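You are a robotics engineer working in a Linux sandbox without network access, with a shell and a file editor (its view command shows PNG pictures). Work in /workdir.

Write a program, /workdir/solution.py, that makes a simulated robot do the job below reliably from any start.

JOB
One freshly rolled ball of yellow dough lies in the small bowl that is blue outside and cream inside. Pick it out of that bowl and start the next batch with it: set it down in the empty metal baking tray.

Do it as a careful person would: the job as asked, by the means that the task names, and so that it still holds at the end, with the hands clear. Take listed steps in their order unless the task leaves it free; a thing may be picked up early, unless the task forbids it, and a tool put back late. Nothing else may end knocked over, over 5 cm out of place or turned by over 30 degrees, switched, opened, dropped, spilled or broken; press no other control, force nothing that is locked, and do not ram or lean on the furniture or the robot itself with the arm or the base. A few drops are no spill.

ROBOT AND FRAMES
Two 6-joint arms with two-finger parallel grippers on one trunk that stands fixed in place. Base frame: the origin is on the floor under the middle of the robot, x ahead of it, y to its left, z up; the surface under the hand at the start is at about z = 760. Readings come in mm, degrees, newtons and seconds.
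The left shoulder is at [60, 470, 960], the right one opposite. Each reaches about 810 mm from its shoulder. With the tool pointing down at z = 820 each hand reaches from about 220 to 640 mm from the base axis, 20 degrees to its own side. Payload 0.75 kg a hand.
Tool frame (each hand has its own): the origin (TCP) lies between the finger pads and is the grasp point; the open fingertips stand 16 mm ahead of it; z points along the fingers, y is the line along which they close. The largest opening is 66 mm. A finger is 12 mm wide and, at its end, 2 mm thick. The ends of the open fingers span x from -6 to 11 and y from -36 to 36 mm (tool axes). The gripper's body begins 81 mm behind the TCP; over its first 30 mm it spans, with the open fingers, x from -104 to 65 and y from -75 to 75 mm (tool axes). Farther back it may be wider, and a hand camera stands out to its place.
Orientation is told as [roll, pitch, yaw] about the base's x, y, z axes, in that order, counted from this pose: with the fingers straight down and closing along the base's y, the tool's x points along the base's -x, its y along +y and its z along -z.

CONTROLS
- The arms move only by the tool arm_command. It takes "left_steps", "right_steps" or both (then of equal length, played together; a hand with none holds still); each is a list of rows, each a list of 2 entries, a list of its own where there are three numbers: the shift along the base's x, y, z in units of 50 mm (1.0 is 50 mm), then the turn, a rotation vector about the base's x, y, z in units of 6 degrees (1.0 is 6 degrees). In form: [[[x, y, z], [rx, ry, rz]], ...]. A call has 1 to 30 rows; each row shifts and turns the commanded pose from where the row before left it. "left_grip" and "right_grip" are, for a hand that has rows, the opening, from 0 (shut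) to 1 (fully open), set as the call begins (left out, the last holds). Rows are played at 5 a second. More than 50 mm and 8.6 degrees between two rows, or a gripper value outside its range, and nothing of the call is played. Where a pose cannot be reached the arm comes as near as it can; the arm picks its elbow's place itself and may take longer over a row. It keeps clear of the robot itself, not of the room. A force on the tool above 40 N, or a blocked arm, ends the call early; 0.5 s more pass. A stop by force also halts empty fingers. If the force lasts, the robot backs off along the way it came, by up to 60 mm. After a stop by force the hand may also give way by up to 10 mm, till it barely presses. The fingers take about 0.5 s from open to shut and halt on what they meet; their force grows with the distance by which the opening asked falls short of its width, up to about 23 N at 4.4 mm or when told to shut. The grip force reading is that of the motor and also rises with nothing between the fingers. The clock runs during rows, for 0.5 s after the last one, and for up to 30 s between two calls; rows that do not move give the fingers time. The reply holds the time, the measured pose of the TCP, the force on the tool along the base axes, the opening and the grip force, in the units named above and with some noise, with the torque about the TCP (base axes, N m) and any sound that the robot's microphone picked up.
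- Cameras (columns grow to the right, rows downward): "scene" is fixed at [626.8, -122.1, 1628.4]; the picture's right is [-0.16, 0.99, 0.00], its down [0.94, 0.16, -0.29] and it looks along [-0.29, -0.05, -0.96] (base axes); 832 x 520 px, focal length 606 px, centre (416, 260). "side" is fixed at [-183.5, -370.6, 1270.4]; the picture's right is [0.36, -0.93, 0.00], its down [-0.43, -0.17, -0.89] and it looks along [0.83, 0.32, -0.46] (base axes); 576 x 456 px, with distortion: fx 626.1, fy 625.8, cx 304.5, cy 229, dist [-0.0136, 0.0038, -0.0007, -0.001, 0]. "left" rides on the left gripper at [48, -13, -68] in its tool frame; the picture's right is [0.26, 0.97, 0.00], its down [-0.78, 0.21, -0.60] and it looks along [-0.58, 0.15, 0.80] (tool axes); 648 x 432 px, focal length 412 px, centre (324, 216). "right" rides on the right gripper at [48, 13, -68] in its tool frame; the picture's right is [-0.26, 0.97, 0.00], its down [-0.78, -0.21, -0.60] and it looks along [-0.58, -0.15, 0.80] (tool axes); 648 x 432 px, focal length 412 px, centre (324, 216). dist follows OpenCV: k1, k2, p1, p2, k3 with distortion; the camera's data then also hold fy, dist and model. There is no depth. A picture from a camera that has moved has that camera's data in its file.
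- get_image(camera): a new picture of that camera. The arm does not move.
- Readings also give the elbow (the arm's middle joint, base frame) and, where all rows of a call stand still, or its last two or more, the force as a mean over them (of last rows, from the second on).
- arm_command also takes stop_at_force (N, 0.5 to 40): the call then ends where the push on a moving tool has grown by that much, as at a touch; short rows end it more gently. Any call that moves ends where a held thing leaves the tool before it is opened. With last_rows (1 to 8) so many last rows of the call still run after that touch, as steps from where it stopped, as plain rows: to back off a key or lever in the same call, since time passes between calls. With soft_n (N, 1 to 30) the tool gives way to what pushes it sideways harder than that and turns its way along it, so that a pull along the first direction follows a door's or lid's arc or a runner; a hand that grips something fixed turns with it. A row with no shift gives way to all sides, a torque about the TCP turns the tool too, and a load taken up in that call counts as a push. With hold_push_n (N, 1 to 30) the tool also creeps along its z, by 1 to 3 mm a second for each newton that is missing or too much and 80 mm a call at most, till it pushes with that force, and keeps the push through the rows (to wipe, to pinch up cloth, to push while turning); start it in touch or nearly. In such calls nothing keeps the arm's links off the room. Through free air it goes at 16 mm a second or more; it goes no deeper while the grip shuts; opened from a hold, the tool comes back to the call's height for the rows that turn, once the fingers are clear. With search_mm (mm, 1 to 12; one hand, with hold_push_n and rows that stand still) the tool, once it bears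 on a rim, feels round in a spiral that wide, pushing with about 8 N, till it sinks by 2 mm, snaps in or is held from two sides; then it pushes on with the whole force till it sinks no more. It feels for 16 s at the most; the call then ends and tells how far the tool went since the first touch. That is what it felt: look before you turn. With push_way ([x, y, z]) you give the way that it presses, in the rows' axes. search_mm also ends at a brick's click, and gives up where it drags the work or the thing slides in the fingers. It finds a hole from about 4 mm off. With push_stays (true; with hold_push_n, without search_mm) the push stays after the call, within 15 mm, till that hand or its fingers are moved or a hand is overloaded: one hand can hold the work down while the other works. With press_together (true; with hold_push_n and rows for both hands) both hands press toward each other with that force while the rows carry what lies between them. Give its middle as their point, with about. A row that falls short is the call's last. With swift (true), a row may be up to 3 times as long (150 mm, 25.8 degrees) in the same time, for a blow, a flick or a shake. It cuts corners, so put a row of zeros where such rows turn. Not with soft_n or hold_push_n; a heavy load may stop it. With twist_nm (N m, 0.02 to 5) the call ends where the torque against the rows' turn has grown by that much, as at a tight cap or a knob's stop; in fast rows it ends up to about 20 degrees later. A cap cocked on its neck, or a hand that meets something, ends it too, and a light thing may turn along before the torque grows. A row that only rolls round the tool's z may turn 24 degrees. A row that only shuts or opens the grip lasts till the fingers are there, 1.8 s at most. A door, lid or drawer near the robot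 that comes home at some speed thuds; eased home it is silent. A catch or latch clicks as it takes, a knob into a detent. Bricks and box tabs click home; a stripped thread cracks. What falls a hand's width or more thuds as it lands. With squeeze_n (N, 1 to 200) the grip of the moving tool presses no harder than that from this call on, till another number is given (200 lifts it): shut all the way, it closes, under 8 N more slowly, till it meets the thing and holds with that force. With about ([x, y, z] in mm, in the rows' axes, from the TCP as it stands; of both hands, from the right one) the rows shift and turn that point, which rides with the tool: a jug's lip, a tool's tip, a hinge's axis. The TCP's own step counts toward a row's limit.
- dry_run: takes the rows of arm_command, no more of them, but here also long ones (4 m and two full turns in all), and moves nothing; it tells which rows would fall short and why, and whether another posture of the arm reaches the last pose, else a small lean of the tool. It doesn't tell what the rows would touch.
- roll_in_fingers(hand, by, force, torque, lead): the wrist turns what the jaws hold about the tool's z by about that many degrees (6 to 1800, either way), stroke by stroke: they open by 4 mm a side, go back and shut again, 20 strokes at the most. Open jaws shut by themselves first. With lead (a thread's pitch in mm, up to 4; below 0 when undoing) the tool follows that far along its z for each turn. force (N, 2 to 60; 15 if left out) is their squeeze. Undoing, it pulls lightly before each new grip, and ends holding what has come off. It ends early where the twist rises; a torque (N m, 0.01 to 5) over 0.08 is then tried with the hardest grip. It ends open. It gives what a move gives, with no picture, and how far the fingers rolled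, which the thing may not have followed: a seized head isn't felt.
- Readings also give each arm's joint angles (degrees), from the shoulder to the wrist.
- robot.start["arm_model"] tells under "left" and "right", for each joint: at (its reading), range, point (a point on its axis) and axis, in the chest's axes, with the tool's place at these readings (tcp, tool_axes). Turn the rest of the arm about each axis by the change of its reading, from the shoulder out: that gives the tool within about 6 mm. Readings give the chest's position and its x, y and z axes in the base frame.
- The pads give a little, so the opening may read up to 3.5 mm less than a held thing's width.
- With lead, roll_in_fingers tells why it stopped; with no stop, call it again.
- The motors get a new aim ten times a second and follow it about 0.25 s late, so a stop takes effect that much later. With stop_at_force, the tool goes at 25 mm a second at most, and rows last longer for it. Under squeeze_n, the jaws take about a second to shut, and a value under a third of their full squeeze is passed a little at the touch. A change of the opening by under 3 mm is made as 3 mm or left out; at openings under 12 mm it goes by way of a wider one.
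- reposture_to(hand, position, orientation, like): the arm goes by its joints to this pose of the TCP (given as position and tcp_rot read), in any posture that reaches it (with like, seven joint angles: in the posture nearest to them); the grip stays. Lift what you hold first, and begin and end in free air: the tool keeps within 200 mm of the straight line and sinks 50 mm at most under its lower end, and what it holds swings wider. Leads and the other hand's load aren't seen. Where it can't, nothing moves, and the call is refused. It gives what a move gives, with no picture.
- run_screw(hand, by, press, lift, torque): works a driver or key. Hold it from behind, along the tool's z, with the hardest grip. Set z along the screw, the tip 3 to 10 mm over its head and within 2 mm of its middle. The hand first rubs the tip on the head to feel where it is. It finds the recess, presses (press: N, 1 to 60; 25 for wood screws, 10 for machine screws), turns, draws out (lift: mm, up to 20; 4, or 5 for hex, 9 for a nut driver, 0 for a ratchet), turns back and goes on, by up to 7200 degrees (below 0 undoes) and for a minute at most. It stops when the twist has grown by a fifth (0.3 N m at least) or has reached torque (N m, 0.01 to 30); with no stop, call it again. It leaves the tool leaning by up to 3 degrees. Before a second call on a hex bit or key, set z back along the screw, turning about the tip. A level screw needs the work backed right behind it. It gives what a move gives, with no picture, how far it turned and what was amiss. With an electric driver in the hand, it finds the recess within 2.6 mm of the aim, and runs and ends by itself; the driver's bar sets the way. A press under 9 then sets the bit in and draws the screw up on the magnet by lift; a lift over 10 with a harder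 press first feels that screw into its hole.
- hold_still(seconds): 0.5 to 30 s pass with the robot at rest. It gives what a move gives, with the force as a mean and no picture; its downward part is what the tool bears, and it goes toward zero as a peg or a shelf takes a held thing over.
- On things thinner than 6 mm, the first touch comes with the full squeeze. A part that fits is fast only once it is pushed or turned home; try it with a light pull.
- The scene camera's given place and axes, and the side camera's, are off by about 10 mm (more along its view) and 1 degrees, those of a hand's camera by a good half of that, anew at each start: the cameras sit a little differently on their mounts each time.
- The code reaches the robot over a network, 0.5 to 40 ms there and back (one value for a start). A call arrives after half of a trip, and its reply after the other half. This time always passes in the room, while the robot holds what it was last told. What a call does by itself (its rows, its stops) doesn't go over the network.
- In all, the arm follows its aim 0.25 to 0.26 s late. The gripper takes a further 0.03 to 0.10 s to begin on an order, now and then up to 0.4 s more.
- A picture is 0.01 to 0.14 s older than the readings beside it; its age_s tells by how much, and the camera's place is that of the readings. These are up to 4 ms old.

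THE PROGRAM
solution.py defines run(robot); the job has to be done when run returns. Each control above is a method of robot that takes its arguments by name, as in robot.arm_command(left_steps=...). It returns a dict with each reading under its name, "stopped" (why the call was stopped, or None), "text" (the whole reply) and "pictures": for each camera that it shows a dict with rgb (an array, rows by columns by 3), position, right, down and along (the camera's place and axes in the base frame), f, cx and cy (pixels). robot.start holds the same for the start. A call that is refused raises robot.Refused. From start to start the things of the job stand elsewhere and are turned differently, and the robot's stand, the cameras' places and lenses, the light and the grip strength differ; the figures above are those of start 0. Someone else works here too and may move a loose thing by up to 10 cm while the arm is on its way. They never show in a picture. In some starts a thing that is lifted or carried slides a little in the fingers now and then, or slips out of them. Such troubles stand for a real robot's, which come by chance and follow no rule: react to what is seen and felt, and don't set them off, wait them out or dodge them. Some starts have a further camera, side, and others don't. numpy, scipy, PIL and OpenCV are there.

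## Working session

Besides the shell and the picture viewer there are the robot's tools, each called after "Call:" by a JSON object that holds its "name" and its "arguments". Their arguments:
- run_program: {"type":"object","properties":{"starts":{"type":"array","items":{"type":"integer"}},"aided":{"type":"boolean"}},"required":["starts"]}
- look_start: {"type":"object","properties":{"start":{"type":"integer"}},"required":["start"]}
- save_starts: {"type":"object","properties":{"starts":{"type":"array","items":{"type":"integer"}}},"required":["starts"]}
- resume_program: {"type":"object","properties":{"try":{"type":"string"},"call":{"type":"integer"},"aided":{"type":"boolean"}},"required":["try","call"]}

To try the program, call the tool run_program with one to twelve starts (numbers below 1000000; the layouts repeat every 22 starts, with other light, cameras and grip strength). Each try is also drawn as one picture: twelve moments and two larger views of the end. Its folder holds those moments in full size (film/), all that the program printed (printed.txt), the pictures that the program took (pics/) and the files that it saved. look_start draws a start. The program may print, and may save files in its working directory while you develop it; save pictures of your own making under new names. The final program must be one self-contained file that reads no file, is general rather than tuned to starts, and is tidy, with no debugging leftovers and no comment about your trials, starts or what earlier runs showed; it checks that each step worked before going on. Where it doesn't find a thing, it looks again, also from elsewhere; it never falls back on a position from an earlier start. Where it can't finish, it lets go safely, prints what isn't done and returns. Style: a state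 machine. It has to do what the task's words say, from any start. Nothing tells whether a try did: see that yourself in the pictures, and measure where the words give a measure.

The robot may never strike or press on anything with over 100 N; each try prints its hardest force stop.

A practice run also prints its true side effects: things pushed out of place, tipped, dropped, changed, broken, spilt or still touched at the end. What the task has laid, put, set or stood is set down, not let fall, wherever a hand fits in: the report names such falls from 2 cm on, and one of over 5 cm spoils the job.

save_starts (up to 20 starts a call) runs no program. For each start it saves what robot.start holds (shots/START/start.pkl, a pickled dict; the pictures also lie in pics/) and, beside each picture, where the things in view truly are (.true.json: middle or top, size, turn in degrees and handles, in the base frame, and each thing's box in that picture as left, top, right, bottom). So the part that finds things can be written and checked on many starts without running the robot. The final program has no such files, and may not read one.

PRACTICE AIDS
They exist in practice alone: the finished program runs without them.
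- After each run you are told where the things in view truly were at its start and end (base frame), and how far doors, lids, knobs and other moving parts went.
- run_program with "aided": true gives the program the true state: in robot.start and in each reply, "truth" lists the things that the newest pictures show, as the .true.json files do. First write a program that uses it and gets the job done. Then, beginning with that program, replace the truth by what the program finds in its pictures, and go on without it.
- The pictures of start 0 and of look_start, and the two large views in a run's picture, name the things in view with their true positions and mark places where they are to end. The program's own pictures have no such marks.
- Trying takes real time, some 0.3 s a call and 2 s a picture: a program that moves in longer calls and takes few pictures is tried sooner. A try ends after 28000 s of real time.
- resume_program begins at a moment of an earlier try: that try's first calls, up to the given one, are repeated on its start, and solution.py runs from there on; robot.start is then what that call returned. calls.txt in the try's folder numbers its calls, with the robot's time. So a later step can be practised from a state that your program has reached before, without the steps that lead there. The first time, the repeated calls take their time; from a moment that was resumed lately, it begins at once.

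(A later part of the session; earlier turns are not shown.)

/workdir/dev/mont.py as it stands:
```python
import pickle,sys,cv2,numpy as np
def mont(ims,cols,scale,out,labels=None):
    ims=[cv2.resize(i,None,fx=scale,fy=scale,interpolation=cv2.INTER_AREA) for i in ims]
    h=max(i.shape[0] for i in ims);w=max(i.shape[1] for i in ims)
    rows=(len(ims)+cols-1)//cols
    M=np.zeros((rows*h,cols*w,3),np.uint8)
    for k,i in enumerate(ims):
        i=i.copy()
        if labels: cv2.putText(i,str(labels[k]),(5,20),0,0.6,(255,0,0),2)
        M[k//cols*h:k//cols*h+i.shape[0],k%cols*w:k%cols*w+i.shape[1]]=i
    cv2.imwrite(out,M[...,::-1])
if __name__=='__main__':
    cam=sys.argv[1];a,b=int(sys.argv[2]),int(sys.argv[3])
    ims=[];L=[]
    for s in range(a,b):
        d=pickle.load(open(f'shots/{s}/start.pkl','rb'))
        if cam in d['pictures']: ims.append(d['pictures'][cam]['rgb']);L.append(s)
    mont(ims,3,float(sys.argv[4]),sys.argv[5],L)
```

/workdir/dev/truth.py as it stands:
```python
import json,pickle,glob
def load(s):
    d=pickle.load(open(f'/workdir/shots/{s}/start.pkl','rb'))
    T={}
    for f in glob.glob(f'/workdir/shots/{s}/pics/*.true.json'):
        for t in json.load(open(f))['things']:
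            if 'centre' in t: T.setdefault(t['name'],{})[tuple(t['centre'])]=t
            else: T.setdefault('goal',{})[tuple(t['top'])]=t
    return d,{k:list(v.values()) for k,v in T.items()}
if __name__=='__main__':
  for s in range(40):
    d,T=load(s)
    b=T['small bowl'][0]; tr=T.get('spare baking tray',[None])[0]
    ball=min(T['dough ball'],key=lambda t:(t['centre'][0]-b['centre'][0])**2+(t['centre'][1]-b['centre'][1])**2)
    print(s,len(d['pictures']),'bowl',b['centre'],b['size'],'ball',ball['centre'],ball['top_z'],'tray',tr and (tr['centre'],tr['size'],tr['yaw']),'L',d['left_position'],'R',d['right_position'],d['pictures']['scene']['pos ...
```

View /workdir/dev/m2.png

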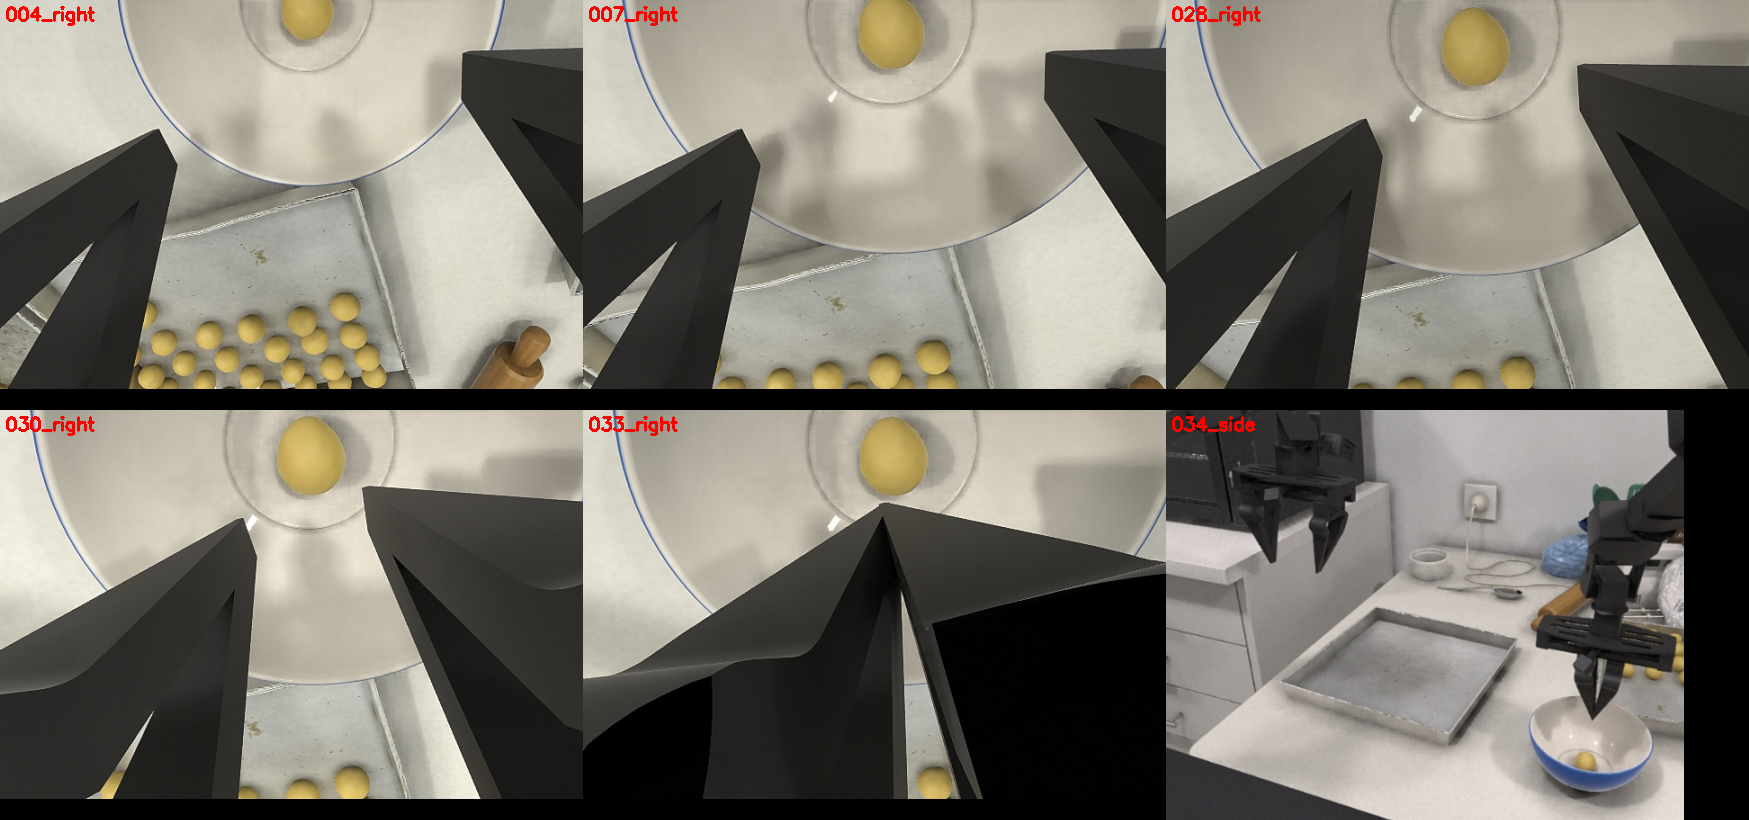

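View /workdir/dev/m1.png

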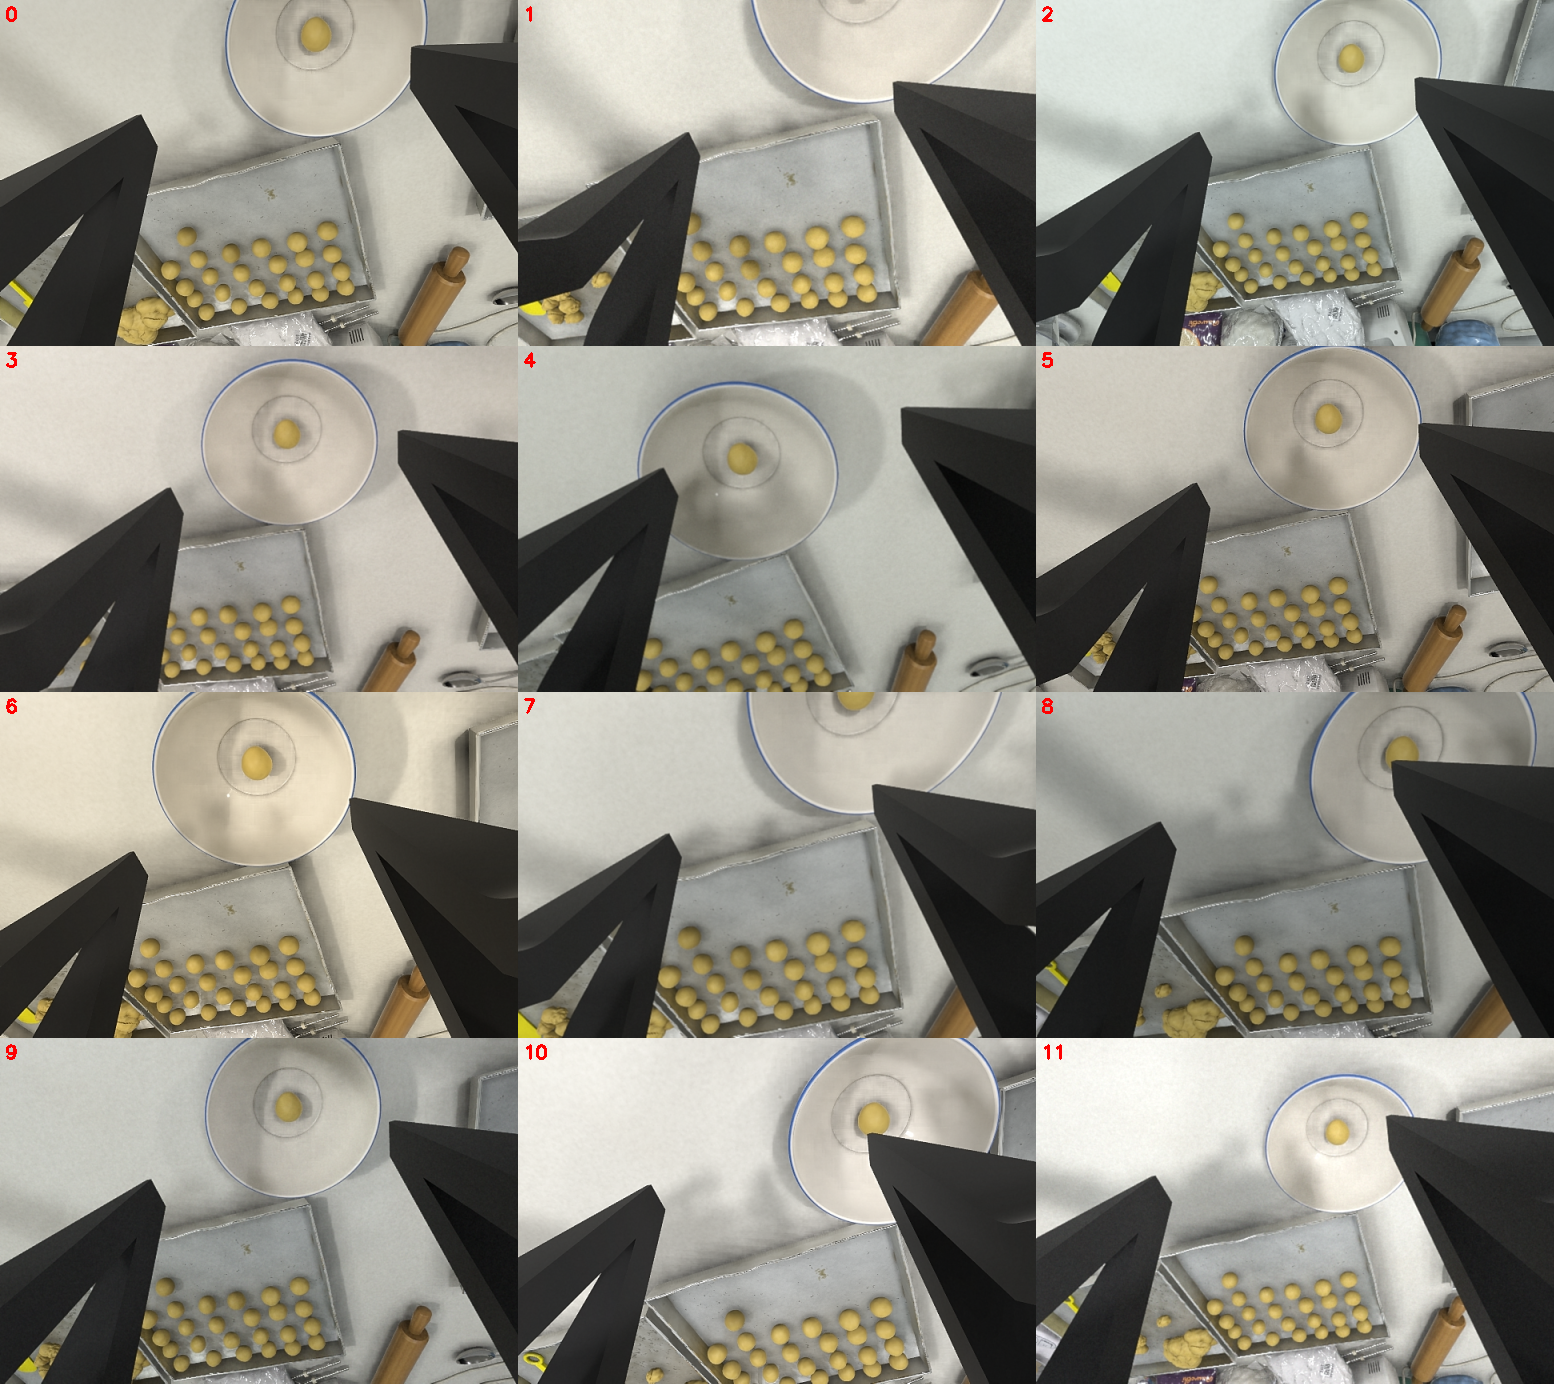

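```bash
cd /workdir; python3 - <<'E'
import sys; sys.path.insert(0,'dev')
from truth import load
import numpy as np
from scipy.spatial.transform import Rotation as Rot
R0=np.diag([-1.,1,-1])
for s in range(0,12):
    d,T=load(s)
    for h in ('left','right'):
        R=Rot.from_euler('xyz',d[h+'_tcp_rot'],degrees=True).as_matrix()@R0
        p=np.array(d[h+'_position']);c=d['pictures'][h]
        print(s,h,np.round(R.T@(c['position']-p),1),np.round(R.T@c['along'],3),np.round(R.T@c['right'],3),c['f'],c['cx'],c['cy'],c['rgb'].shape,c.get('dist'),d[h+'_tcp_rot'])
    print('   scene',d['pictures']['scene']['f'],d['pictures']['scene']['rgb'].shape,d['pictures']['scene'].get('dist'),d['pictures']['side']['position'],d['pictures']['side']['rgb'].shape)
E
```

```text
0 left [ 47.8 -13.4 -67.9] [-0.576  0.153  0.803] [0.258 0.966 0.   ] 412.2 324.0 216.0 (432, 648, 3) None [0.6, 0.4, -0.1]
0 right [ 48.7  12.5 -67.5] [-0.577 -0.152  0.802] [-0.254  0.967  0.001] 412.2 324.0 216.0 (432, 648, 3) None [-0.2, 0.4, 0.1]
   scene 605.5 (520, 832, 3) None [-183.5 -370.6 1270.4] (456, 576, 3)
1 left [ 46.8 -12.7 -67.7] [-0.577  0.153  0.803] [ 0.256  0.967 -0.   ] 412.2 324.0 216.0 (432, 648, 3) None [0.8, 0.3, 0.0]
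1 right [ 47.9  11.5 -67.4] [-0.577 -0.153  0.803] [-0.256  0.967 -0.   ] 412.2 324.0 216.0 (432, 648, 3) None [-0.1, 0.4, 0.2]
   scene 626.9 (520, 832, 3) None [ 894.9  270.2 1344.5] (456, 576, 3)
2 left [ 47.5 -13.4 -68. ] [-0.576  0.153  0.803] [ 0.255  0.967 -0.001] 412.2 324.0 216.0 (432, 648, 3) None [0.6, 0.4, -0.1]
2 right [ 48.9  12.5 -67.4] [-0.576 -0.152  0.803] [-0.257  0.967 -0.001] 412.2 324.0 216.0 (432, 648, 3) None [-0.4, 0.4, 0.1]
   scene 591.4 (520, 832, 3) None [ 148.4 -863.2 1507. ] (456, 576, 3)
3 left [ 47.  -12.5 -67.9] [-0.577  0.153  0.803] [ 0.256  0.967 -0.   ] 412.2 324.0 216.0 (432, 648, 3) None [0.3, 0.4, -0.1]
3 right [ 47.4  11.4 -67.2] [-0.577 -0.152  0.802] [-0.255  0.967  0.   ] 412.2 324.0 216.0 (432, 648, 3) None [-0.6, 0.5, -0.1]
   scene 714.3 (520, 832, 3) None [ 727.7  546.3 1585. ] (456, 576, 3)
4 left [ 47.1 -13.2 -68.2] [-0.575  0.152  0.804] [ 0.256  0.967 -0.   ] 412.2 324.0 216.0 (432, 648, 3) None [0.5, 0.3, -0.1]
4 right [ 48.6  12.  -67. ] [-0.575 -0.153  0.803] [-0.258  0.966 -0.   ] 412.2 324.0 216.0 (432, 648, 3) None [-0.6, 0.4, 0.1]
   scene 611.4 (520, 832, 3) None [ 965.5  -17.5 1548.3] (456, 576, 3)
5 left [ 48.4 -12.8 -67.8] [-0.578  0.152  0.802] [0.257 0.966 0.002] 412.2 324.0 216.0 (432, 648, 3) None [0.6, 0.4, -0.1]
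5 right [ 48.   13.5 -67.5] [-0.579 -0.153  0.801] [-0.255  0.967  0.   ] 412.2 324.0 216.0 (432, 648, 3) None [-0.6, 0.4, 0.0]
   scene 714.3 (520, 832, 3) None [ 874.1  487.8 1387.5] (456, 576, 3)
6 left [ 47.7 -12.1 -67.9] [-0.577  0.153  0.803] [ 0.255  0.967 -0.001] 412.2 324.0 216.0 (432, 648, 3) None [0.3, 0.4, -0.1]
6 right [ 46.8  13.1 -67.5] [-0.576 -0.153  0.803] [-0.258  0.966 -0.001] 412.2 324.0 216.0 (432, 648, 3) None [-0.8, 0.5, 0.1]
   scene 714.3 (520, 832, 3) None [ 938.3 -301.7 1353.5] (456, 576, 3)
7 left [ 47.  -12.9 -67.8] [-0.578  0.153  0.802] [0.258 0.966 0.001] 412.2 324.0 216.0 (432, 648, 3) None [0.6, 0.4, -0.2]
7 right [ 48.4  12.  -67.3] [-0.577 -0.152  0.802] [-0.254  0.967  0.   ] 412.2 324.0 216.0 (432, 648, 3) None [-0.2, 0.4, 0.1]
   scene 586.0 (520, 832, 3) None [ -74.4 -446.6 1316.8] (456, 576, 3)
8 left [ 47.9 -11.7 -67.8] [-0.578  0.153  0.802] [0.256 0.967 0.001] 412.2 324.0 216.0 (432, 648, 3) None [0.8, 0.5, -0.1]
8 right [ 46.3  13.  -67.3] [-0.578 -0.153  0.802] [-0.255  0.967  0.   ] 412.2 324.0 216.0 (432, 648, 3) None [0.0, 0.3, 0.0]
   scene 634.5 (520, 832, 3) None [ 717.  -686.5 1349.9] (456, 576, 3)
9 left [ 47.8 -13.1 -67.7] [-0.577  0.151  0.803] [0.254 0.967 0.   ] 412.2 324.0 216.0 (432, 648, 3) None [0.2, 0.4, -0.1]
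9 right [ 48.7  12.4 -66.9] [-0.577 -0.154  0.802] [-0.257  0.966  0.   ] 412.2 324.0 216.0 (432, 648, 3) None [-0.7, 0.4, 0.0]
   scene 601.0 (520, 832, 3) None [ 779.1 -437.6 1336.9] (456, 576, 3)
10 left [ 47.9 -11.8 -67.6] [-0.578  0.153  0.802] [0.256 0.967 0.001] 412.2 324.0 216.0 (432, 648, 3) None [0.6, 0.6, -0.1]
10 right [ 46.3  12.7 -67. ] [-0.578 -0.152  0.802] [-0.256  0.967 -0.001] 412.2 324.0 216.0 (432, 648, 3) None [-0.5, 0.5, 0.0]
   scene 678.3 (520, 832, 3) None [ 976.3  -92.  1452.2] (456, 576, 3)
11 left [ 47.3 -12.7 -67.1] [-0.575  0.153  0.804] [ 0.257  0.966 -0.001] 412.2 324.0 216.0 (432, 648, 3) None [0.5, 0.4, 0.0]
11 right [ 48.2  13.  -67.4] [-0.576 -0.152  0.803] [-0.255  0.967  0.   ] 412.2 324.0 216.0 (432, 648, 3) None [-0.6, 0.3, 0.1]
   scene 714.3 (520, 832, 3) None [ 726.5  599.9 1474. ] (456, 576, 3)
```

```bash
cd /workdir; python3 - <<'E'
import sys; sys.path.insert(0,'dev')
from truth import load
from mont import mont
import numpy as np,cv2
ims=[]
for s,h in ((0,'right'),(6,'right'),(0,'left'),(3,'left')):
    d,T=load(s);im=d['pictures'][h]['rgb']
    g=(255*(im/255.)**0.55).astype(np.uint8)
    sg=1 if h=='right' else -1
    C=np.array([48,13*sg,-68.]);al=np.array([-0.577,-0.153*sg,0.803]);rt=np.array([-0.256*sg,0.967,0]);dn=np.cross(al,rt)
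    for y in (-33,33):
        for x in(-6,6):
            v=np.array([x,y,16])-C;u=(324+412.2*(v@rt)/(v@al),216+412.2*(v@dn)/(v@al))
            print(h,x,y,np.round(u,1)); cv2.circle(g,(int(u[0]),int(u[1])),3,(255,0,0),1)
    ims.append(g)
mont(ims,2,1.3,'dev/m1.png')
E
```

```text
right -6 -33 [204.4 220.8]
right 6 -33 [183.2 182.2]
right -6 33 [467.1 162.8]
right 6 33 [464.  115.3]
right -6 -33 [204.4 220.8]
right 6 -33 [183.2 182.2]
right -6 33 [467.1 162.8]
right 6 33 [464.  115.3]
left -6 -33 [180.9 162.8]
left 6 -33 [184.  115.3]
left -6 33 [443.6 220.8]
left 6 33 [464.8 182.2]
left -6 -33 [180.9 162.8]
left 6 -33 [184.  115.3]
left -6 33 [443.6 220.8]
left 6 33 [464.8 182.2]
```

View /workdir/dev/m1.png

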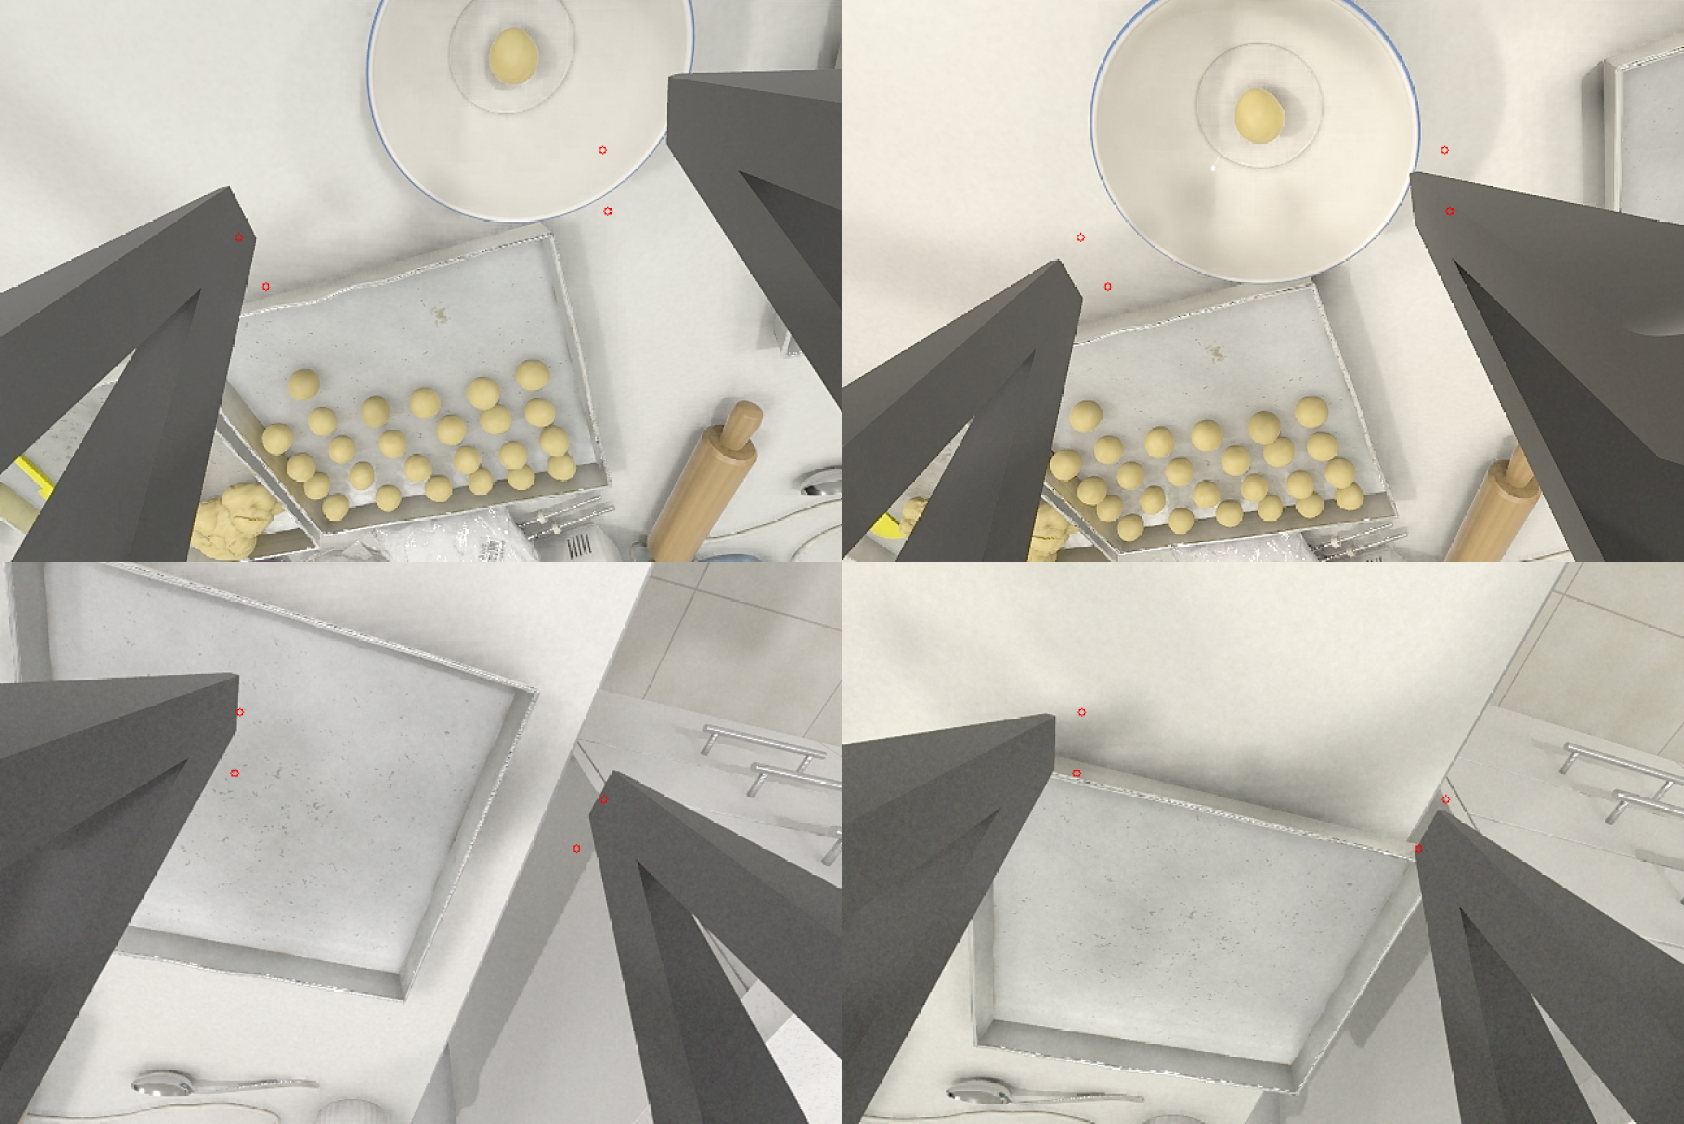

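```bash
cd /workdir; cat > dev/fing.py <<'E'
import sys; sys.path.insert(0,'dev')
from truth import load
import numpy as np,cv2,pickle
from scipy.optimize import least_squares
from scipy.spatial.transform import Rotation as Rot
def edges(im):
    g=cv2.GaussianBlur(im.max(2).astype(np.float32),(0,0),0.7)
    m=(g<85).astype(np.uint8);m=cv2.morphologyEx(m,cv2.MORPH_OPEN,np.ones((3,3),np.uint8))
    cs,_=cv2.findContours(m,cv2.RETR_EXTERNAL,cv2.CHAIN_APPROX_NONE)
    cs=sorted(cs,key=cv2.contourArea)[-2:];cs=sorted(cs,key=lambda c:c[:,0,0].mean())
    out=[]
    for k,c in enumerate(cs):
        c=c[:,0].astype(float);sg=1 if k==0 else -1
        a=c[np.argmax(c@[sg*0.5,-0.87])]; 
        P=cv2.approxPolyDP(c.astype(np.float32),2.5,True)[:,0]
        near=[p for p in P if 25<np.linalg.norm(p-a)<70 and p[1]>a[1]+20 and abs(p[0]-a[0])<35]
        if not near: return None
        b=min(near,key=lambda p:np.linalg.norm(p-a))
        da=np.linalg.norm(c-a,axis=1);db=np.linalg.norm(c-b,axis=1)
        L=np.linalg.norm(a-b)
        tip=c[(da<L-5)&(db<L-5)]
        top=c[(da>14)&(da<110)&(da<db)&(db>L)&((c[:,0]-a[0])*sg<-10)]
        n=np.array([-(top.mean(0)-a)[1],(top.mean(0)-a)[0]]);n/=np.linalg.norm(n)
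        top=top[abs((top-a)@n)<6]
        far=c[(db>8)&(db<130)&(db<da)&(c[:,1]>b[1])&(abs(c[:,0]-b[0])<0.8*(c[:,1]-b[1]))]
        far=far[((far[:,0]-b[0])*sg>-0.9*(far[:,1]-b[1]))]
        out.append((top,tip,far))
    return out
def nominal(h):
    sg=1 if h=='right' else -1
    C=np.array([47.7,12.6*sg,-67.5]);al=np.array([-0.577,-0.153*sg,0.803]);al/=np.linalg.norm(al);rt=np.array([-0.256*sg,0.967,0]);rt-=al*(al@rt);rt/=np.linalg.norm(rt)
    return C,np.array([rt,np.cross(al,rt),al])
D=[]
for s in range(40):
    d,T=load(s)
    for h in('right','left'):
        try:e=edges(d['pictures'][h]['rgb'])
        except Exception as ex:e=None
        if e is None or min(len(x) for f in e for x in f)<15: continue
        ok=True
        for f in e:
            for x in f:
                u,sv,vt=np.linalg.svd(x-x.mean(0),full_matrices=False)
                if sv[1]/np.sqrt(len(x))>0.8: ok=False
        if ok:D.append((s,h,e))
print(len(D))
def lines(m,side):
    x0,x1,yi,dxo,dyo,dxf,dyf,th=m
    A=np.array([x1,side*yi,16.]);B=np.array([x0,side*yi,16.])
    Ao=A+[0,side*th,0]
    return [(Ao,Ao+20*np.array([dxo,side*dyo,-1])),(A,B),(B,B+20*np.array([dxf,side*dyf,-1]))]
def res(p):
    m=p[:8];r=[(m[1]-m[0]-12)*0.5,(m[2]-33)*0.5]
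    for i,(s,h,e) in enumerate(D):
        q=p[8+6*i:14+6*i];C,R=nominal(h);C=C+q[:3];R=R@Rot.from_rotvec(np.radians(q[3:])).as_matrix()
        r+=list(q[:3]/4)+list(q[3:]/0.4)
        for f,side in zip(e,(-1,1)):
            for x,(P,Q) in zip(f,lines(m,side)):
                n=np.cross(R@(P-C),R@(Q-C));n/=np.linalg.norm(n[:2])
                c=x.mean(0);vt=np.linalg.svd(x-c,full_matrices=False)[2][0];t=(x-c)@vt
                for y in (c+vt*t.min(),c+vt*t.max()):
                    r.append((n@[y[0]-324,y[1]-216,412.2])/0.7)
    return np.array(r)
from scipy.sparse import lil_matrix
p0=np.r_[[-6,6,33,0.2,0.2,-0.2,0,2],np.zeros(6*len(D))]
S=lil_matrix((2+18*len(D),len(p0)));S[:,:8]=1
for i in range(len(D)):S[2+18*i:20+18*i,8+6*i:14+6*i]=1
o=least_squares(res,p0,jac_sparsity=S,loss='soft_l1',max_nfev=100,x_scale='jac')
print(np.round(o.x[:8],3),np.sqrt(np.mean(o.fun**2)))
Q=o.x[8:].reshape(-1,6);print(Q.mean(0),Q.std(0),abs(Q).max(0))
for h in('left','right'):print(h,Q[[d[1]==h for d in D]].mean(0))
print(np.round(o.fun[2:].reshape(-1,18)[:,6:].std(0),2),np.round(o.fun[2:].reshape(-1,18)[:,6:].mean(0),2))
E
python3 dev/fing.py
```

```text
35
[ 0.06   9.368 32.174  0.214  0.404 -0.35   0.092  1.623] 0.6834012067751248
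[-0.13466698  0.00079723  0.73152934  0.05376122  0.01291011 -0.02700494] [4.32917324 3.81410764 6.09245513 0.32499098 0.19510866 0.29584045] [ 9.41812916  7.50442141 12.08633234  0.80002708  0.6068184   0.7982575 ]
left [ 0.08831081  0.47059838 -0.16522235  0.02176911  0.03865144  0.01171916]
right [-0.32243776 -0.39482479  1.48668865  0.08070195 -0.00876679 -0.05961471]
[0.35 0.24 0.38 0.55 0.48 0.47 0.47 0.47 0.41 0.27 0.58 0.53] [ 0.08 -0.08 -0.09  0.04 -0.02  0.09 -0.07  0.11 -0.12  0.09  0.06 -0.06]/workdir/dev/fing.py:23: RuntimeWarning: Mean of empty slice.
  n=np.array([-(top.mean(0)-a)[1],(top.mean(0)-a)[0]]);n/=np.linalg.norm(n)
numpy/_core/_methods.py:136: RuntimeWarning: invalid value encountered in divide
  ret = um.true_divide(
```

```bash
cd /workdir; cat > dev/col.py <<'E'
import sys; sys.path.insert(0,'dev')
from truth import load
import numpy as np,cv2,json
def balance(rgb):
    im=rgb.astype(np.float32);v=im.max(2);s=(v-im.min(2))/np.maximum(v,1)
    m=(v>np.percentile(v,50))&(s<0.25)&(v<250)
    w=np.median(im[m],0);return im*(w.mean()/w),w
for cam in('scene','right','side'):
  rows=[]
  for s in range(40):
    d,T=load(s);p=d['pictures'][cam];th=json.load(open(f'shots/{s}/pics/000_{cam}.true.json'))['things']
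    b=[t for t in th if t['name']=='dough ball' and abs(t['centre'][2]-778)<1]
    if not b: continue
    l,t,r,bt=b[0]['box'];im,w=balance(p['rgb'])
    cx,cy=(l+r)//2,(t+bt)//2;k=max(2,(r-l)//5)
    c=np.median(im[cy-k:cy+k,cx-k:cx+k].reshape(-1,3),0)
    h=cv2.cvtColor((c/255).reshape(1,1,3).astype(np.float32),cv2.COLOR_RGB2HSV)[0,0]
    n=np.median(im[max(0,cy-k):cy+k,r+k:r+3*k].reshape(-1,3),0);h2=cv2.cvtColor((n/255).reshape(1,1,3).astype(np.float32),cv2.COLOR_RGB2HSV)[0,0]
    X=np.array(b[0]['centre'])-p['position'];u=p['cx']+p['f']*(X@p['right'])/(X@p['along']);v=p['cy']+p['f']*(X@p['down'])/(X@p['along'])
    rows.append([*h,*h2,*w,((l+r)/2-u)*(X@p['along'])/p['f'],((t+bt)/2-v)*(X@p['along'])/p['f']])
  rows=np.array(rows);np.set_printoptions(precision=2,suppress=True,linewidth=200)
  print(cam,len(rows));print(np.percentile(rows,[0,10,50,90,100],axis=0))
E
python3 dev/col.py
```

```text
scene 40
[[ 43.81   0.46   0.55  12.28   0.01   0.2  144.   147.   143.   -20.47 -27.6 ]
 [ 44.7    0.47   0.63  23.63   0.03   0.62 157.9  157.   151.6   -9.56 -10.34]
 [ 45.52   0.49   0.68  29.93   0.05   0.68 177.5  173.5  167.     1.37   1.02]
 [ 46.09   0.51   0.78  40.77   0.05   0.8  206.4  201.   194.1    9.89  15.29]
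 [ 46.61   0.52   0.88 355.13   0.06   0.88 219.   214.   210.    15.89  24.88]]Traceback (most recent call last):
  File "/workdir/dev/col.py", line 14, in <module>
    l,t,r,bt=b[0]['box'];im,w=balance(p['rgb'])
             ~~~~^^^^^^^
KeyError: 'box'
```

```bash
cd /workdir; cat > dev/p1_vision.py <<'E'
"""Move the dough ball from the blue bowl into the empty baking tray."""
from dataclasses import dataclass

import cv2
import numpy as np
from scipy.optimize import least_squares
from scipy.spatial.transform import Rotation

# Sizes in mm, in the base frame unless told otherwise.
COUNTER_Z = 760.0
BALL_RADIUS = 13.3
BOWL_RADIUS, BOWL_RIM_Z, BOWL_FLOOR_Z = 74.0, COUNTER_Z + 67, COUNTER_Z + 5
TRAY_HALF, TRAY_RIM_Z, TRAY_FLOOR_Z = 142.0, COUNTER_Z + 27, COUNTER_Z + 3
MAP_X, MAP_Y, MAP_STEP = (180.0, 960.0), (-720.0, 660.0), 2.0
FULL_GAP = 66.0
TIP_Z = 16.0
UP = np.array([0.0, 0.0, 1.0])


def unit(v):
    return v / np.linalg.norm(v, axis=-1, keepdims=True)


def turn(axis, degrees):
    return Rotation.from_rotvec(np.radians(degrees) * unit(np.array(axis, float))).as_matrix()


def flat_distance(a, b):
    return float(np.hypot(a[0] - b[0], a[1] - b[1]))


# ---------------------------------------------------------------- pictures

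class View:
    """A white-balanced picture with its pinhole camera and colour masks."""

    def __init__(self, picture):
        self.position = np.array(picture["position"], float)
        self.axes = np.array([picture[k] for k in ("right", "down", "along")], float)
        self.focal = float(picture["f"])
        self.centre = np.array([picture["cx"], picture["cy"]], float) - 0.5
        rgb = picture["rgb"].astype(np.float32)
        if picture.get("dist") is not None:
            lens = np.array([[self.focal, 0, self.centre[0]], [0, self.focal, self.centre[1]], [0, 0, 1]])
            rgb = cv2.undistort(rgb, lens, np.array(picture["dist"], float))
        self.rgb = self.balanced(cv2.GaussianBlur(rgb, (0, 0), 0.7))
        hue, saturation, self.value = cv2.split(cv2.cvtColor(self.rgb, cv2.COLOR_RGB2HSV))
        self.yellow = (hue > 37) & (hue < 54) & (saturation > 0.30) & (self.value > 0.2)
        self.blue = (hue > 195) & (hue < 245) & (saturation > 0.12) & (self.value > 0.3)
        self.dark = (self.value < 0.4) & (saturation < 0.3)

    @staticmethod
    def balanced(rgb):
        """Scale the colours so that the bright, pale surfaces become a neutral 0.9."""
        top = rgb.max(axis=2)
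        pale = (top - rgb.min(axis=2) < 0.25 * top) & (top > 0.7 * np.percentile(top, 97)) & (top < 252)
        white = np.median(rgb[pale], axis=0) if pale.sum() > 500 else np.full(3, 200.0)
        return (rgb * (0.9 / np.maximum(white, 60.0))).astype(np.float32)

    def project(self, points):
        seen = (np.asarray(points, float) - self.position) @ self.axes.T
        return self.centre + self.focal * seen[..., :2] / np.maximum(seen[..., 2:], 1e-3)

    def rays(self, pixels):
        flat = (np.asarray(pixels, float) - self.centre) / self.focal
        return unit(np.concatenate([flat, np.ones_like(flat[..., :1])], axis=-1) @ self.axes)

    def at_height(self, pixel, z):
        ray = self.rays(pixel)
        return self.position + ray * (z - self.position[2]) / min(ray[2], -1e-3)

    def sample(self, image, points):
        """The image's values at the points' pixels; zero outside the picture."""
        pixels = np.clip(self.project(points), -9, 9999).astype(np.float32)
        return cv2.remap(image.astype(np.float32), pixels, None, cv2.INTER_LINEAR)


class Plan:
    """A view redrawn as a map of the level plane at height z; rows follow x, columns y."""

    def __init__(self, view, z):
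        x, y = np.meshgrid(np.arange(*MAP_X, MAP_STEP), np.arange(*MAP_Y, MAP_STEP), indexing="ij")
        self.points = np.dstack([x, y, np.full_like(x, z)])
        self.yellow = view.sample(view.yellow, self.points)
        self.blue = view.sample(view.blue, self.points)
        robot = cv2.morphologyEx(view.dark.astype(np.uint8), cv2.MORPH_OPEN, np.ones((7, 7), np.uint8))
        clear = view.sample(1 - robot, self.points) > 0.99
        self.seen = cv2.erode(clear.astype(np.uint8), np.ones((5, 5), np.uint8)).astype(np.float32)
        shade = np.log(view.sample(view.rgb[..., 0], self.points) + 0.1)
        self.slope_x = cv2.Sobel(shade, cv2.CV_32F, 0, 1, scale=1 / 8)
        self.slope_y = cv2.Sobel(shade, cv2.CV_32F, 1, 0, scale=1 / 8)

    def edges(self, angle, full):
        """How clearly (0 to 1) each cell lies on an edge whose normal has this angle."""
        c, s = np.float32(np.cos(angle)), np.float32(np.sin(angle))
        across = np.abs(c * self.slope_x + s * self.slope_y)
        along = np.abs(c * self.slope_y - s * self.slope_x)
        return np.clip((across - 2 * along) / full, 0, 1) * self.seen


def shifted(image, rows, columns):
    """At each cell, the value of the cell so many rows and columns further on."""
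    move = np.float32([[1, 0, -columns], [0, 1, -rows]])
    return cv2.warpAffine(image, move, image.shape[::-1])


def find_bowl(view):
    """The middle of the rim of the bowl that is blue outside and pale inside, or None."""
    plan = Plan(view, BOWL_RIM_Z)
    radius = BOWL_RADIUS / MAP_STEP
    rim_blue = cv2.dilate(plan.blue, np.ones((5, 5), np.uint8))
    angles = np.linspace(0, 2 * np.pi, 48, endpoint=False)
    ring, blue = np.zeros_like(rim_blue), np.zeros_like(rim_blue)
    for angle in angles:
        step = radius * np.cos(angle), radius * np.sin(angle)
        ring += shifted(cv2.dilate(plan.edges(angle, 0.03), np.ones((2, 2), np.uint8)), *step) / len(angles)
        blue += shifted(rim_blue, *step) / len(angles)
    inside = (int(1.2 * radius),) * 2
    pale = (cv2.blur(plan.blue, inside) < 0.03) & (cv2.blur(plan.yellow, inside) < 0.15)
    score = (ring + np.minimum(blue, 0.3)) * pale * (blue > 0.04)
    best = np.unravel_index(score.argmax(), score.shape)
    view.dbg = (score[best], ring[best], blue[best], np.where(np.linalg.norm(plan.points - plan.points[best], axis=2) > 40, score, 0).max())
    return plan.points[best] if score[best] > 0.55 else None


@dataclass
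class Tray:
    middle: np.ndarray
    axes: np.ndarray
    support: float

    def local(self, point):
        return self.axes.T @ (np.asarray(point)[:2] - self.middle)

    def margin(self, point):
        """How far the point lies inside the nearest wall."""
        return TRAY_HALF - np.abs(self.local(point)).max()

    def nearest(self, point, margin):
        """The point nearest to the given one that keeps this margin to the walls."""
        return self.middle + self.axes @ np.clip(self.local(point), margin - TRAY_HALF, TRAY_HALF - margin)


def find_tray(view, near=None):
    """The square rim with one ball's worth of dough in it at most, or None.

    With near, only the surroundings of that point count, and more of the rim may be hidden.
    """
    plan = Plan(view, TRAY_RIM_Z)
    half = int(round(TRAY_HALF / MAP_STEP))
    size = int(np.hypot(*plan.seen.shape))
    best = None
    for yaw in np.radians(np.arange(0, 90, 2.0)):
        axes = np.array([[np.cos(yaw), -np.sin(yaw)], [np.sin(yaw), np.cos(yaw)]])
        to_plan = np.c_[axes.T, np.array(plan.seen.shape[::-1]) / 2 - axes.T @ [size / 2, size / 2]]

        def upright(image):
            return cv2.warpAffine(image, to_plan, (size, size), flags=cv2.INTER_LINEAR | cv2.WARP_INVERSE_MAP)

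        seen = upright(plan.seen)
        found, visible, pairs = 0, 0, []
        for angle, thick, long, step in ((yaw, (3, 1), (2 * half, 1), (half, 0)),
                                         (yaw + np.pi / 2, (1, 3), (1, 2 * half), (0, half))):
            line = cv2.blur(cv2.dilate(upright(plan.edges(angle, 0.06)), np.ones(thick, np.uint8)), long)
            line_seen = cv2.blur(seen, long)
            back = -step[0], -step[1]
            pairs.append(shifted(line, *step) + shifted(line, *back))
            visible = visible + (shifted(line_seen, *step) + shifted(line_seen, *back)) / 4
        found = (pairs[0] + pairs[1]) / 4
        dough = cv2.boxFilter(upright(plan.yellow), -1, (2 * half, 2 * half), normalize=False) * MAP_STEP ** 2
        score = (found - 0.5 * (visible - found)) * (dough < 1100) * (np.minimum(*pairs) > 0.4)
        if near is not None:
            cell = (np.asarray(near)[::-1] - [MAP_Y[0], MAP_X[0]]) / MAP_STEP
            cell = np.linalg.solve(to_plan[:, :2], cell - to_plan[:, 2])
            score = score * cv2.circle(np.zeros_like(score), tuple(int(c) for c in cell), int(140 / MAP_STEP), 1, -1)
        row, column = np.unravel_index(score.argmax(), score.shape)
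        if best is None or score[row, column] > best.support:
            middle = (to_plan @ [column, row, 1])[::-1] * MAP_STEP + [MAP_X[0], MAP_Y[0]]
            best = Tray(middle, axes, float(score[row, column]))
    return best
E
cat > dev/t_vis.py <<'E'
import sys,time; sys.path.insert(0,'dev')
from truth import load
from p1_vision import *
np.set_printoptions(precision=2,suppress=True,linewidth=200)
for s in range(int(sys.argv[1]),int(sys.argv[2])):
    d,T=load(s)
    if 'spare baking tray' not in T: _,T=load(s+22)
    t0=time.time();v=View(d['pictures'][sys.argv[3]]);b=find_bowl(v);t1=time.time();t=find_tray(v);t2=time.time()
    tr=T['spare baking tray'][0]
    print(s,'bowl',None if b is None else b[:2]-T['small bowl'][0]['centre'][:2],np.array(v.dbg),'tray',t.middle-tr['centre'][:2],'%.0f'%((np.degrees(np.arctan2(t.axes[1,0],t.axes[0,0]))-tr['yaw']+45)%90-45),'%.2f'%t.support,'%.1f %.1f'%(t1-t0,t2-t1))
E
python3 dev/t_vis.py 0 40 scene
```

```text
0 bowl [-6. -4.] [1.23 0.93 0.34 0.56] tray [-5.31 -4.92] 0 0.78 0.3 1.2
1 bowl [ -6. -18.] [1.07 0.78 0.29 0.58] tray [ -0.25 -18.64] -2 0.84 0.2 1.2
2 bowl [-14.  -2.] [1.29 0.99 0.38 0.49] tray [-13.27  -7.71] 0 0.70 0.2 1.2
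3 bowl [ 6. 18.] [0.97 0.67 0.43 0.49] tray [6. 6.] 0 0.89 0.2 1.2
4 bowl [-6. 16.] [1.05 0.75 0.35 0.5 ] tray [-11.69  14.84] 1 0.86 0.2 1.2
5 bowl [ 4. 14.] [1.3  1.   0.38 0.58] tray [ 8.06 11.57] -1 0.81 0.2 1.2
6 bowl [-4. 12.] [1.04 0.81 0.24 0.49] tray [5.11 6.48] -2 0.80 0.2 1.1
7 bowl [-8. -4.] [1.3  1.   0.53 0.45] tray [-6.43 -5.67] -1 0.83 0.2 1.2
8 bowl [-10.  -2.] [1.17 0.92 0.25 0.46] tray [-9.53  0.88] 1 0.87 0.2 1.1
9 bowl [  0. -14.] [1.25 0.95 0.34 0.47] tray [  4.75 -22.53] -1 0.55 0.2 1.1
10 bowl [10. 14.] [1.29 0.99 0.54 0.5 ] tray [10.07 12.21] 0 0.70 0.2 1.2
11 bowl [8. 8.] [1.27 0.97 0.33 0.43] tray [ 23. -11.] 0 0.78 0.2 1.2
12 bowl [16.  8.] [1.28 0.98 0.37 0.69] tray [17.56  5.6 ] -1 0.52 0.2 1.2
13 bowl [ 22. -10.] [0.99 0.82 0.16 0.46] tray [23.31 -5.79] 1 0.81 0.2 1.3
14 bowl [-22.  -6.] [1.26 0.96 0.44 0.46] tray [-20.47  -0.78] 1 0.63 0.2 1.2
15 bowl [-6. -6.] [1.19 0.99 0.2  0.43] tray [-9.  0.] 1 0.86 0.2 1.2
16 bowl [16.  0.] [0.92 0.62 0.49 0.41] tray [24.  1.] 0 0.90 0.2 1.1
17 bowl [-14.   4.] [1.28 0.98 0.3  0.52] tray [-12.78  -0.12] 0 0.60 0.2 1.3
18 bowl [ 2. 10.] [1.29 0.99 0.3  0.46] tray [ 5.59 10.75] -2 0.81 0.2 1.2
19 bowl [ -8. -26.] [1.27 0.97 0.48 0.43] tray [ -8.3  -21.39] 0 0.53 0.2 1.3
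20 bowl [-28.   0.] [1.28 0.98 0.38 0.39] tray [-22.85  14.53] 2 0.79 0.2 1.2
21 bowl [ 8. 18.] [1.29 0.99 0.46 0.51] tray [16.01 13.44] 1 0.51 0.2 1.2
22 bowl [  2. -12.] [1.27 0.97 0.32 0.54] tray [  3.97 -15.59] 0 0.63 0.2 1.2
23 bowl [ 2. -2.] [1.29 0.99 0.45 0.56] tray [-2.62  5.1 ] 0 0.82 0.2 1.2
24 bowl [10. -8.] [1.11 0.81 0.37 0.48] tray [14.73 -9.62] 0 0.60 0.2 1.2
25 bowl [-8.  6.] [1.29 0.99 0.36 0.49] tray [2. 2.] 0 0.77 0.2 1.1
26 bowl [  4. -10.] [0.85 0.72 0.14 0.35] tray [ 5.38 -1.06] 1 0.85 0.2 1.2
27 bowl [8. 0.] [0.99 0.69 0.55 0.45] tray [ 16.29 -14.09] 1 0.76 0.2 1.1
28 bowl [4. 4.] [1.24 0.94 0.33 0.59] tray [10.65 -2.65] 0 0.84 0.2 1.0
29 bowl [ 4. 10.] [1.21 0.91 0.32 0.48] tray [ 2.43 10.99] -1 0.59 0.2 1.0
30 bowl [-2.  8.] [1.03 0.73 0.43 0.52] tray [-2.2   7.69] 1 0.80 0.2 1.1
31 bowl None [0.08 0.04 0.04 0.05] tray [19.66 18.44] 1 0.75 0.2 1.0
32 bowl [ 2. 16.] [1.29 0.99 0.41 0.52] tray [ 5.72 22.06] 0 0.85 0.2 1.0
33 bowl [-2.  8.] [1.23 0.93 0.53 0.47] tray [-3.  9.] 0 0.92 0.1 1.0
34 bowl [12.  4.] [0.93 0.63 0.63 0.4 ] tray [13.43  9.29] 1 0.85 0.2 1.0
35 bowl [-4.  6.] [1.26 0.97 0.29 0.41] tray [-2.92  1.31] -1 0.76 0.2 1.0
36 bowl [-6. -8.] [1.07 0.77 0.44 0.54] tray [-1.51  0.03] 1 0.84 0.2 1.0
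37 bowl [-8.  2.] [1.2  0.9  0.57 0.43] tray [-9.  6.] 1 0.73 0.1 1.0
38 bowl [0. 6.] [1.15 0.85 0.61 0.44] tray [ 0. -1.] 0 0.93 0.1 0.9
39 bowl [0. 8.] [1.19 0.91 0.28 0.52] tray [-1.36  8.7 ] 0 0.59 0.1 0.9
```

```bash
cd /workdir; python3 - <<'E'
import sys; sys.path.insert(0,'dev')
from truth import load
from mont import mont
from p1_vision import *
ims=[]
for s in (31,12,26):
    d,T=load(s);v=View(d['pictures']['scene'])
    ims.append(d['pictures']['scene']['rgb'])
    o=(np.clip(v.rgb/1.1,0,1)*255).astype(np.uint8);o[v.yellow]=(255,0,0);o[v.blue]=(0,0,255);o[v.dark]=(0,90,0);ims.append(o)
mont(ims,2,0.9,'dev/m1.png')
E
```

```text
(no output)
```

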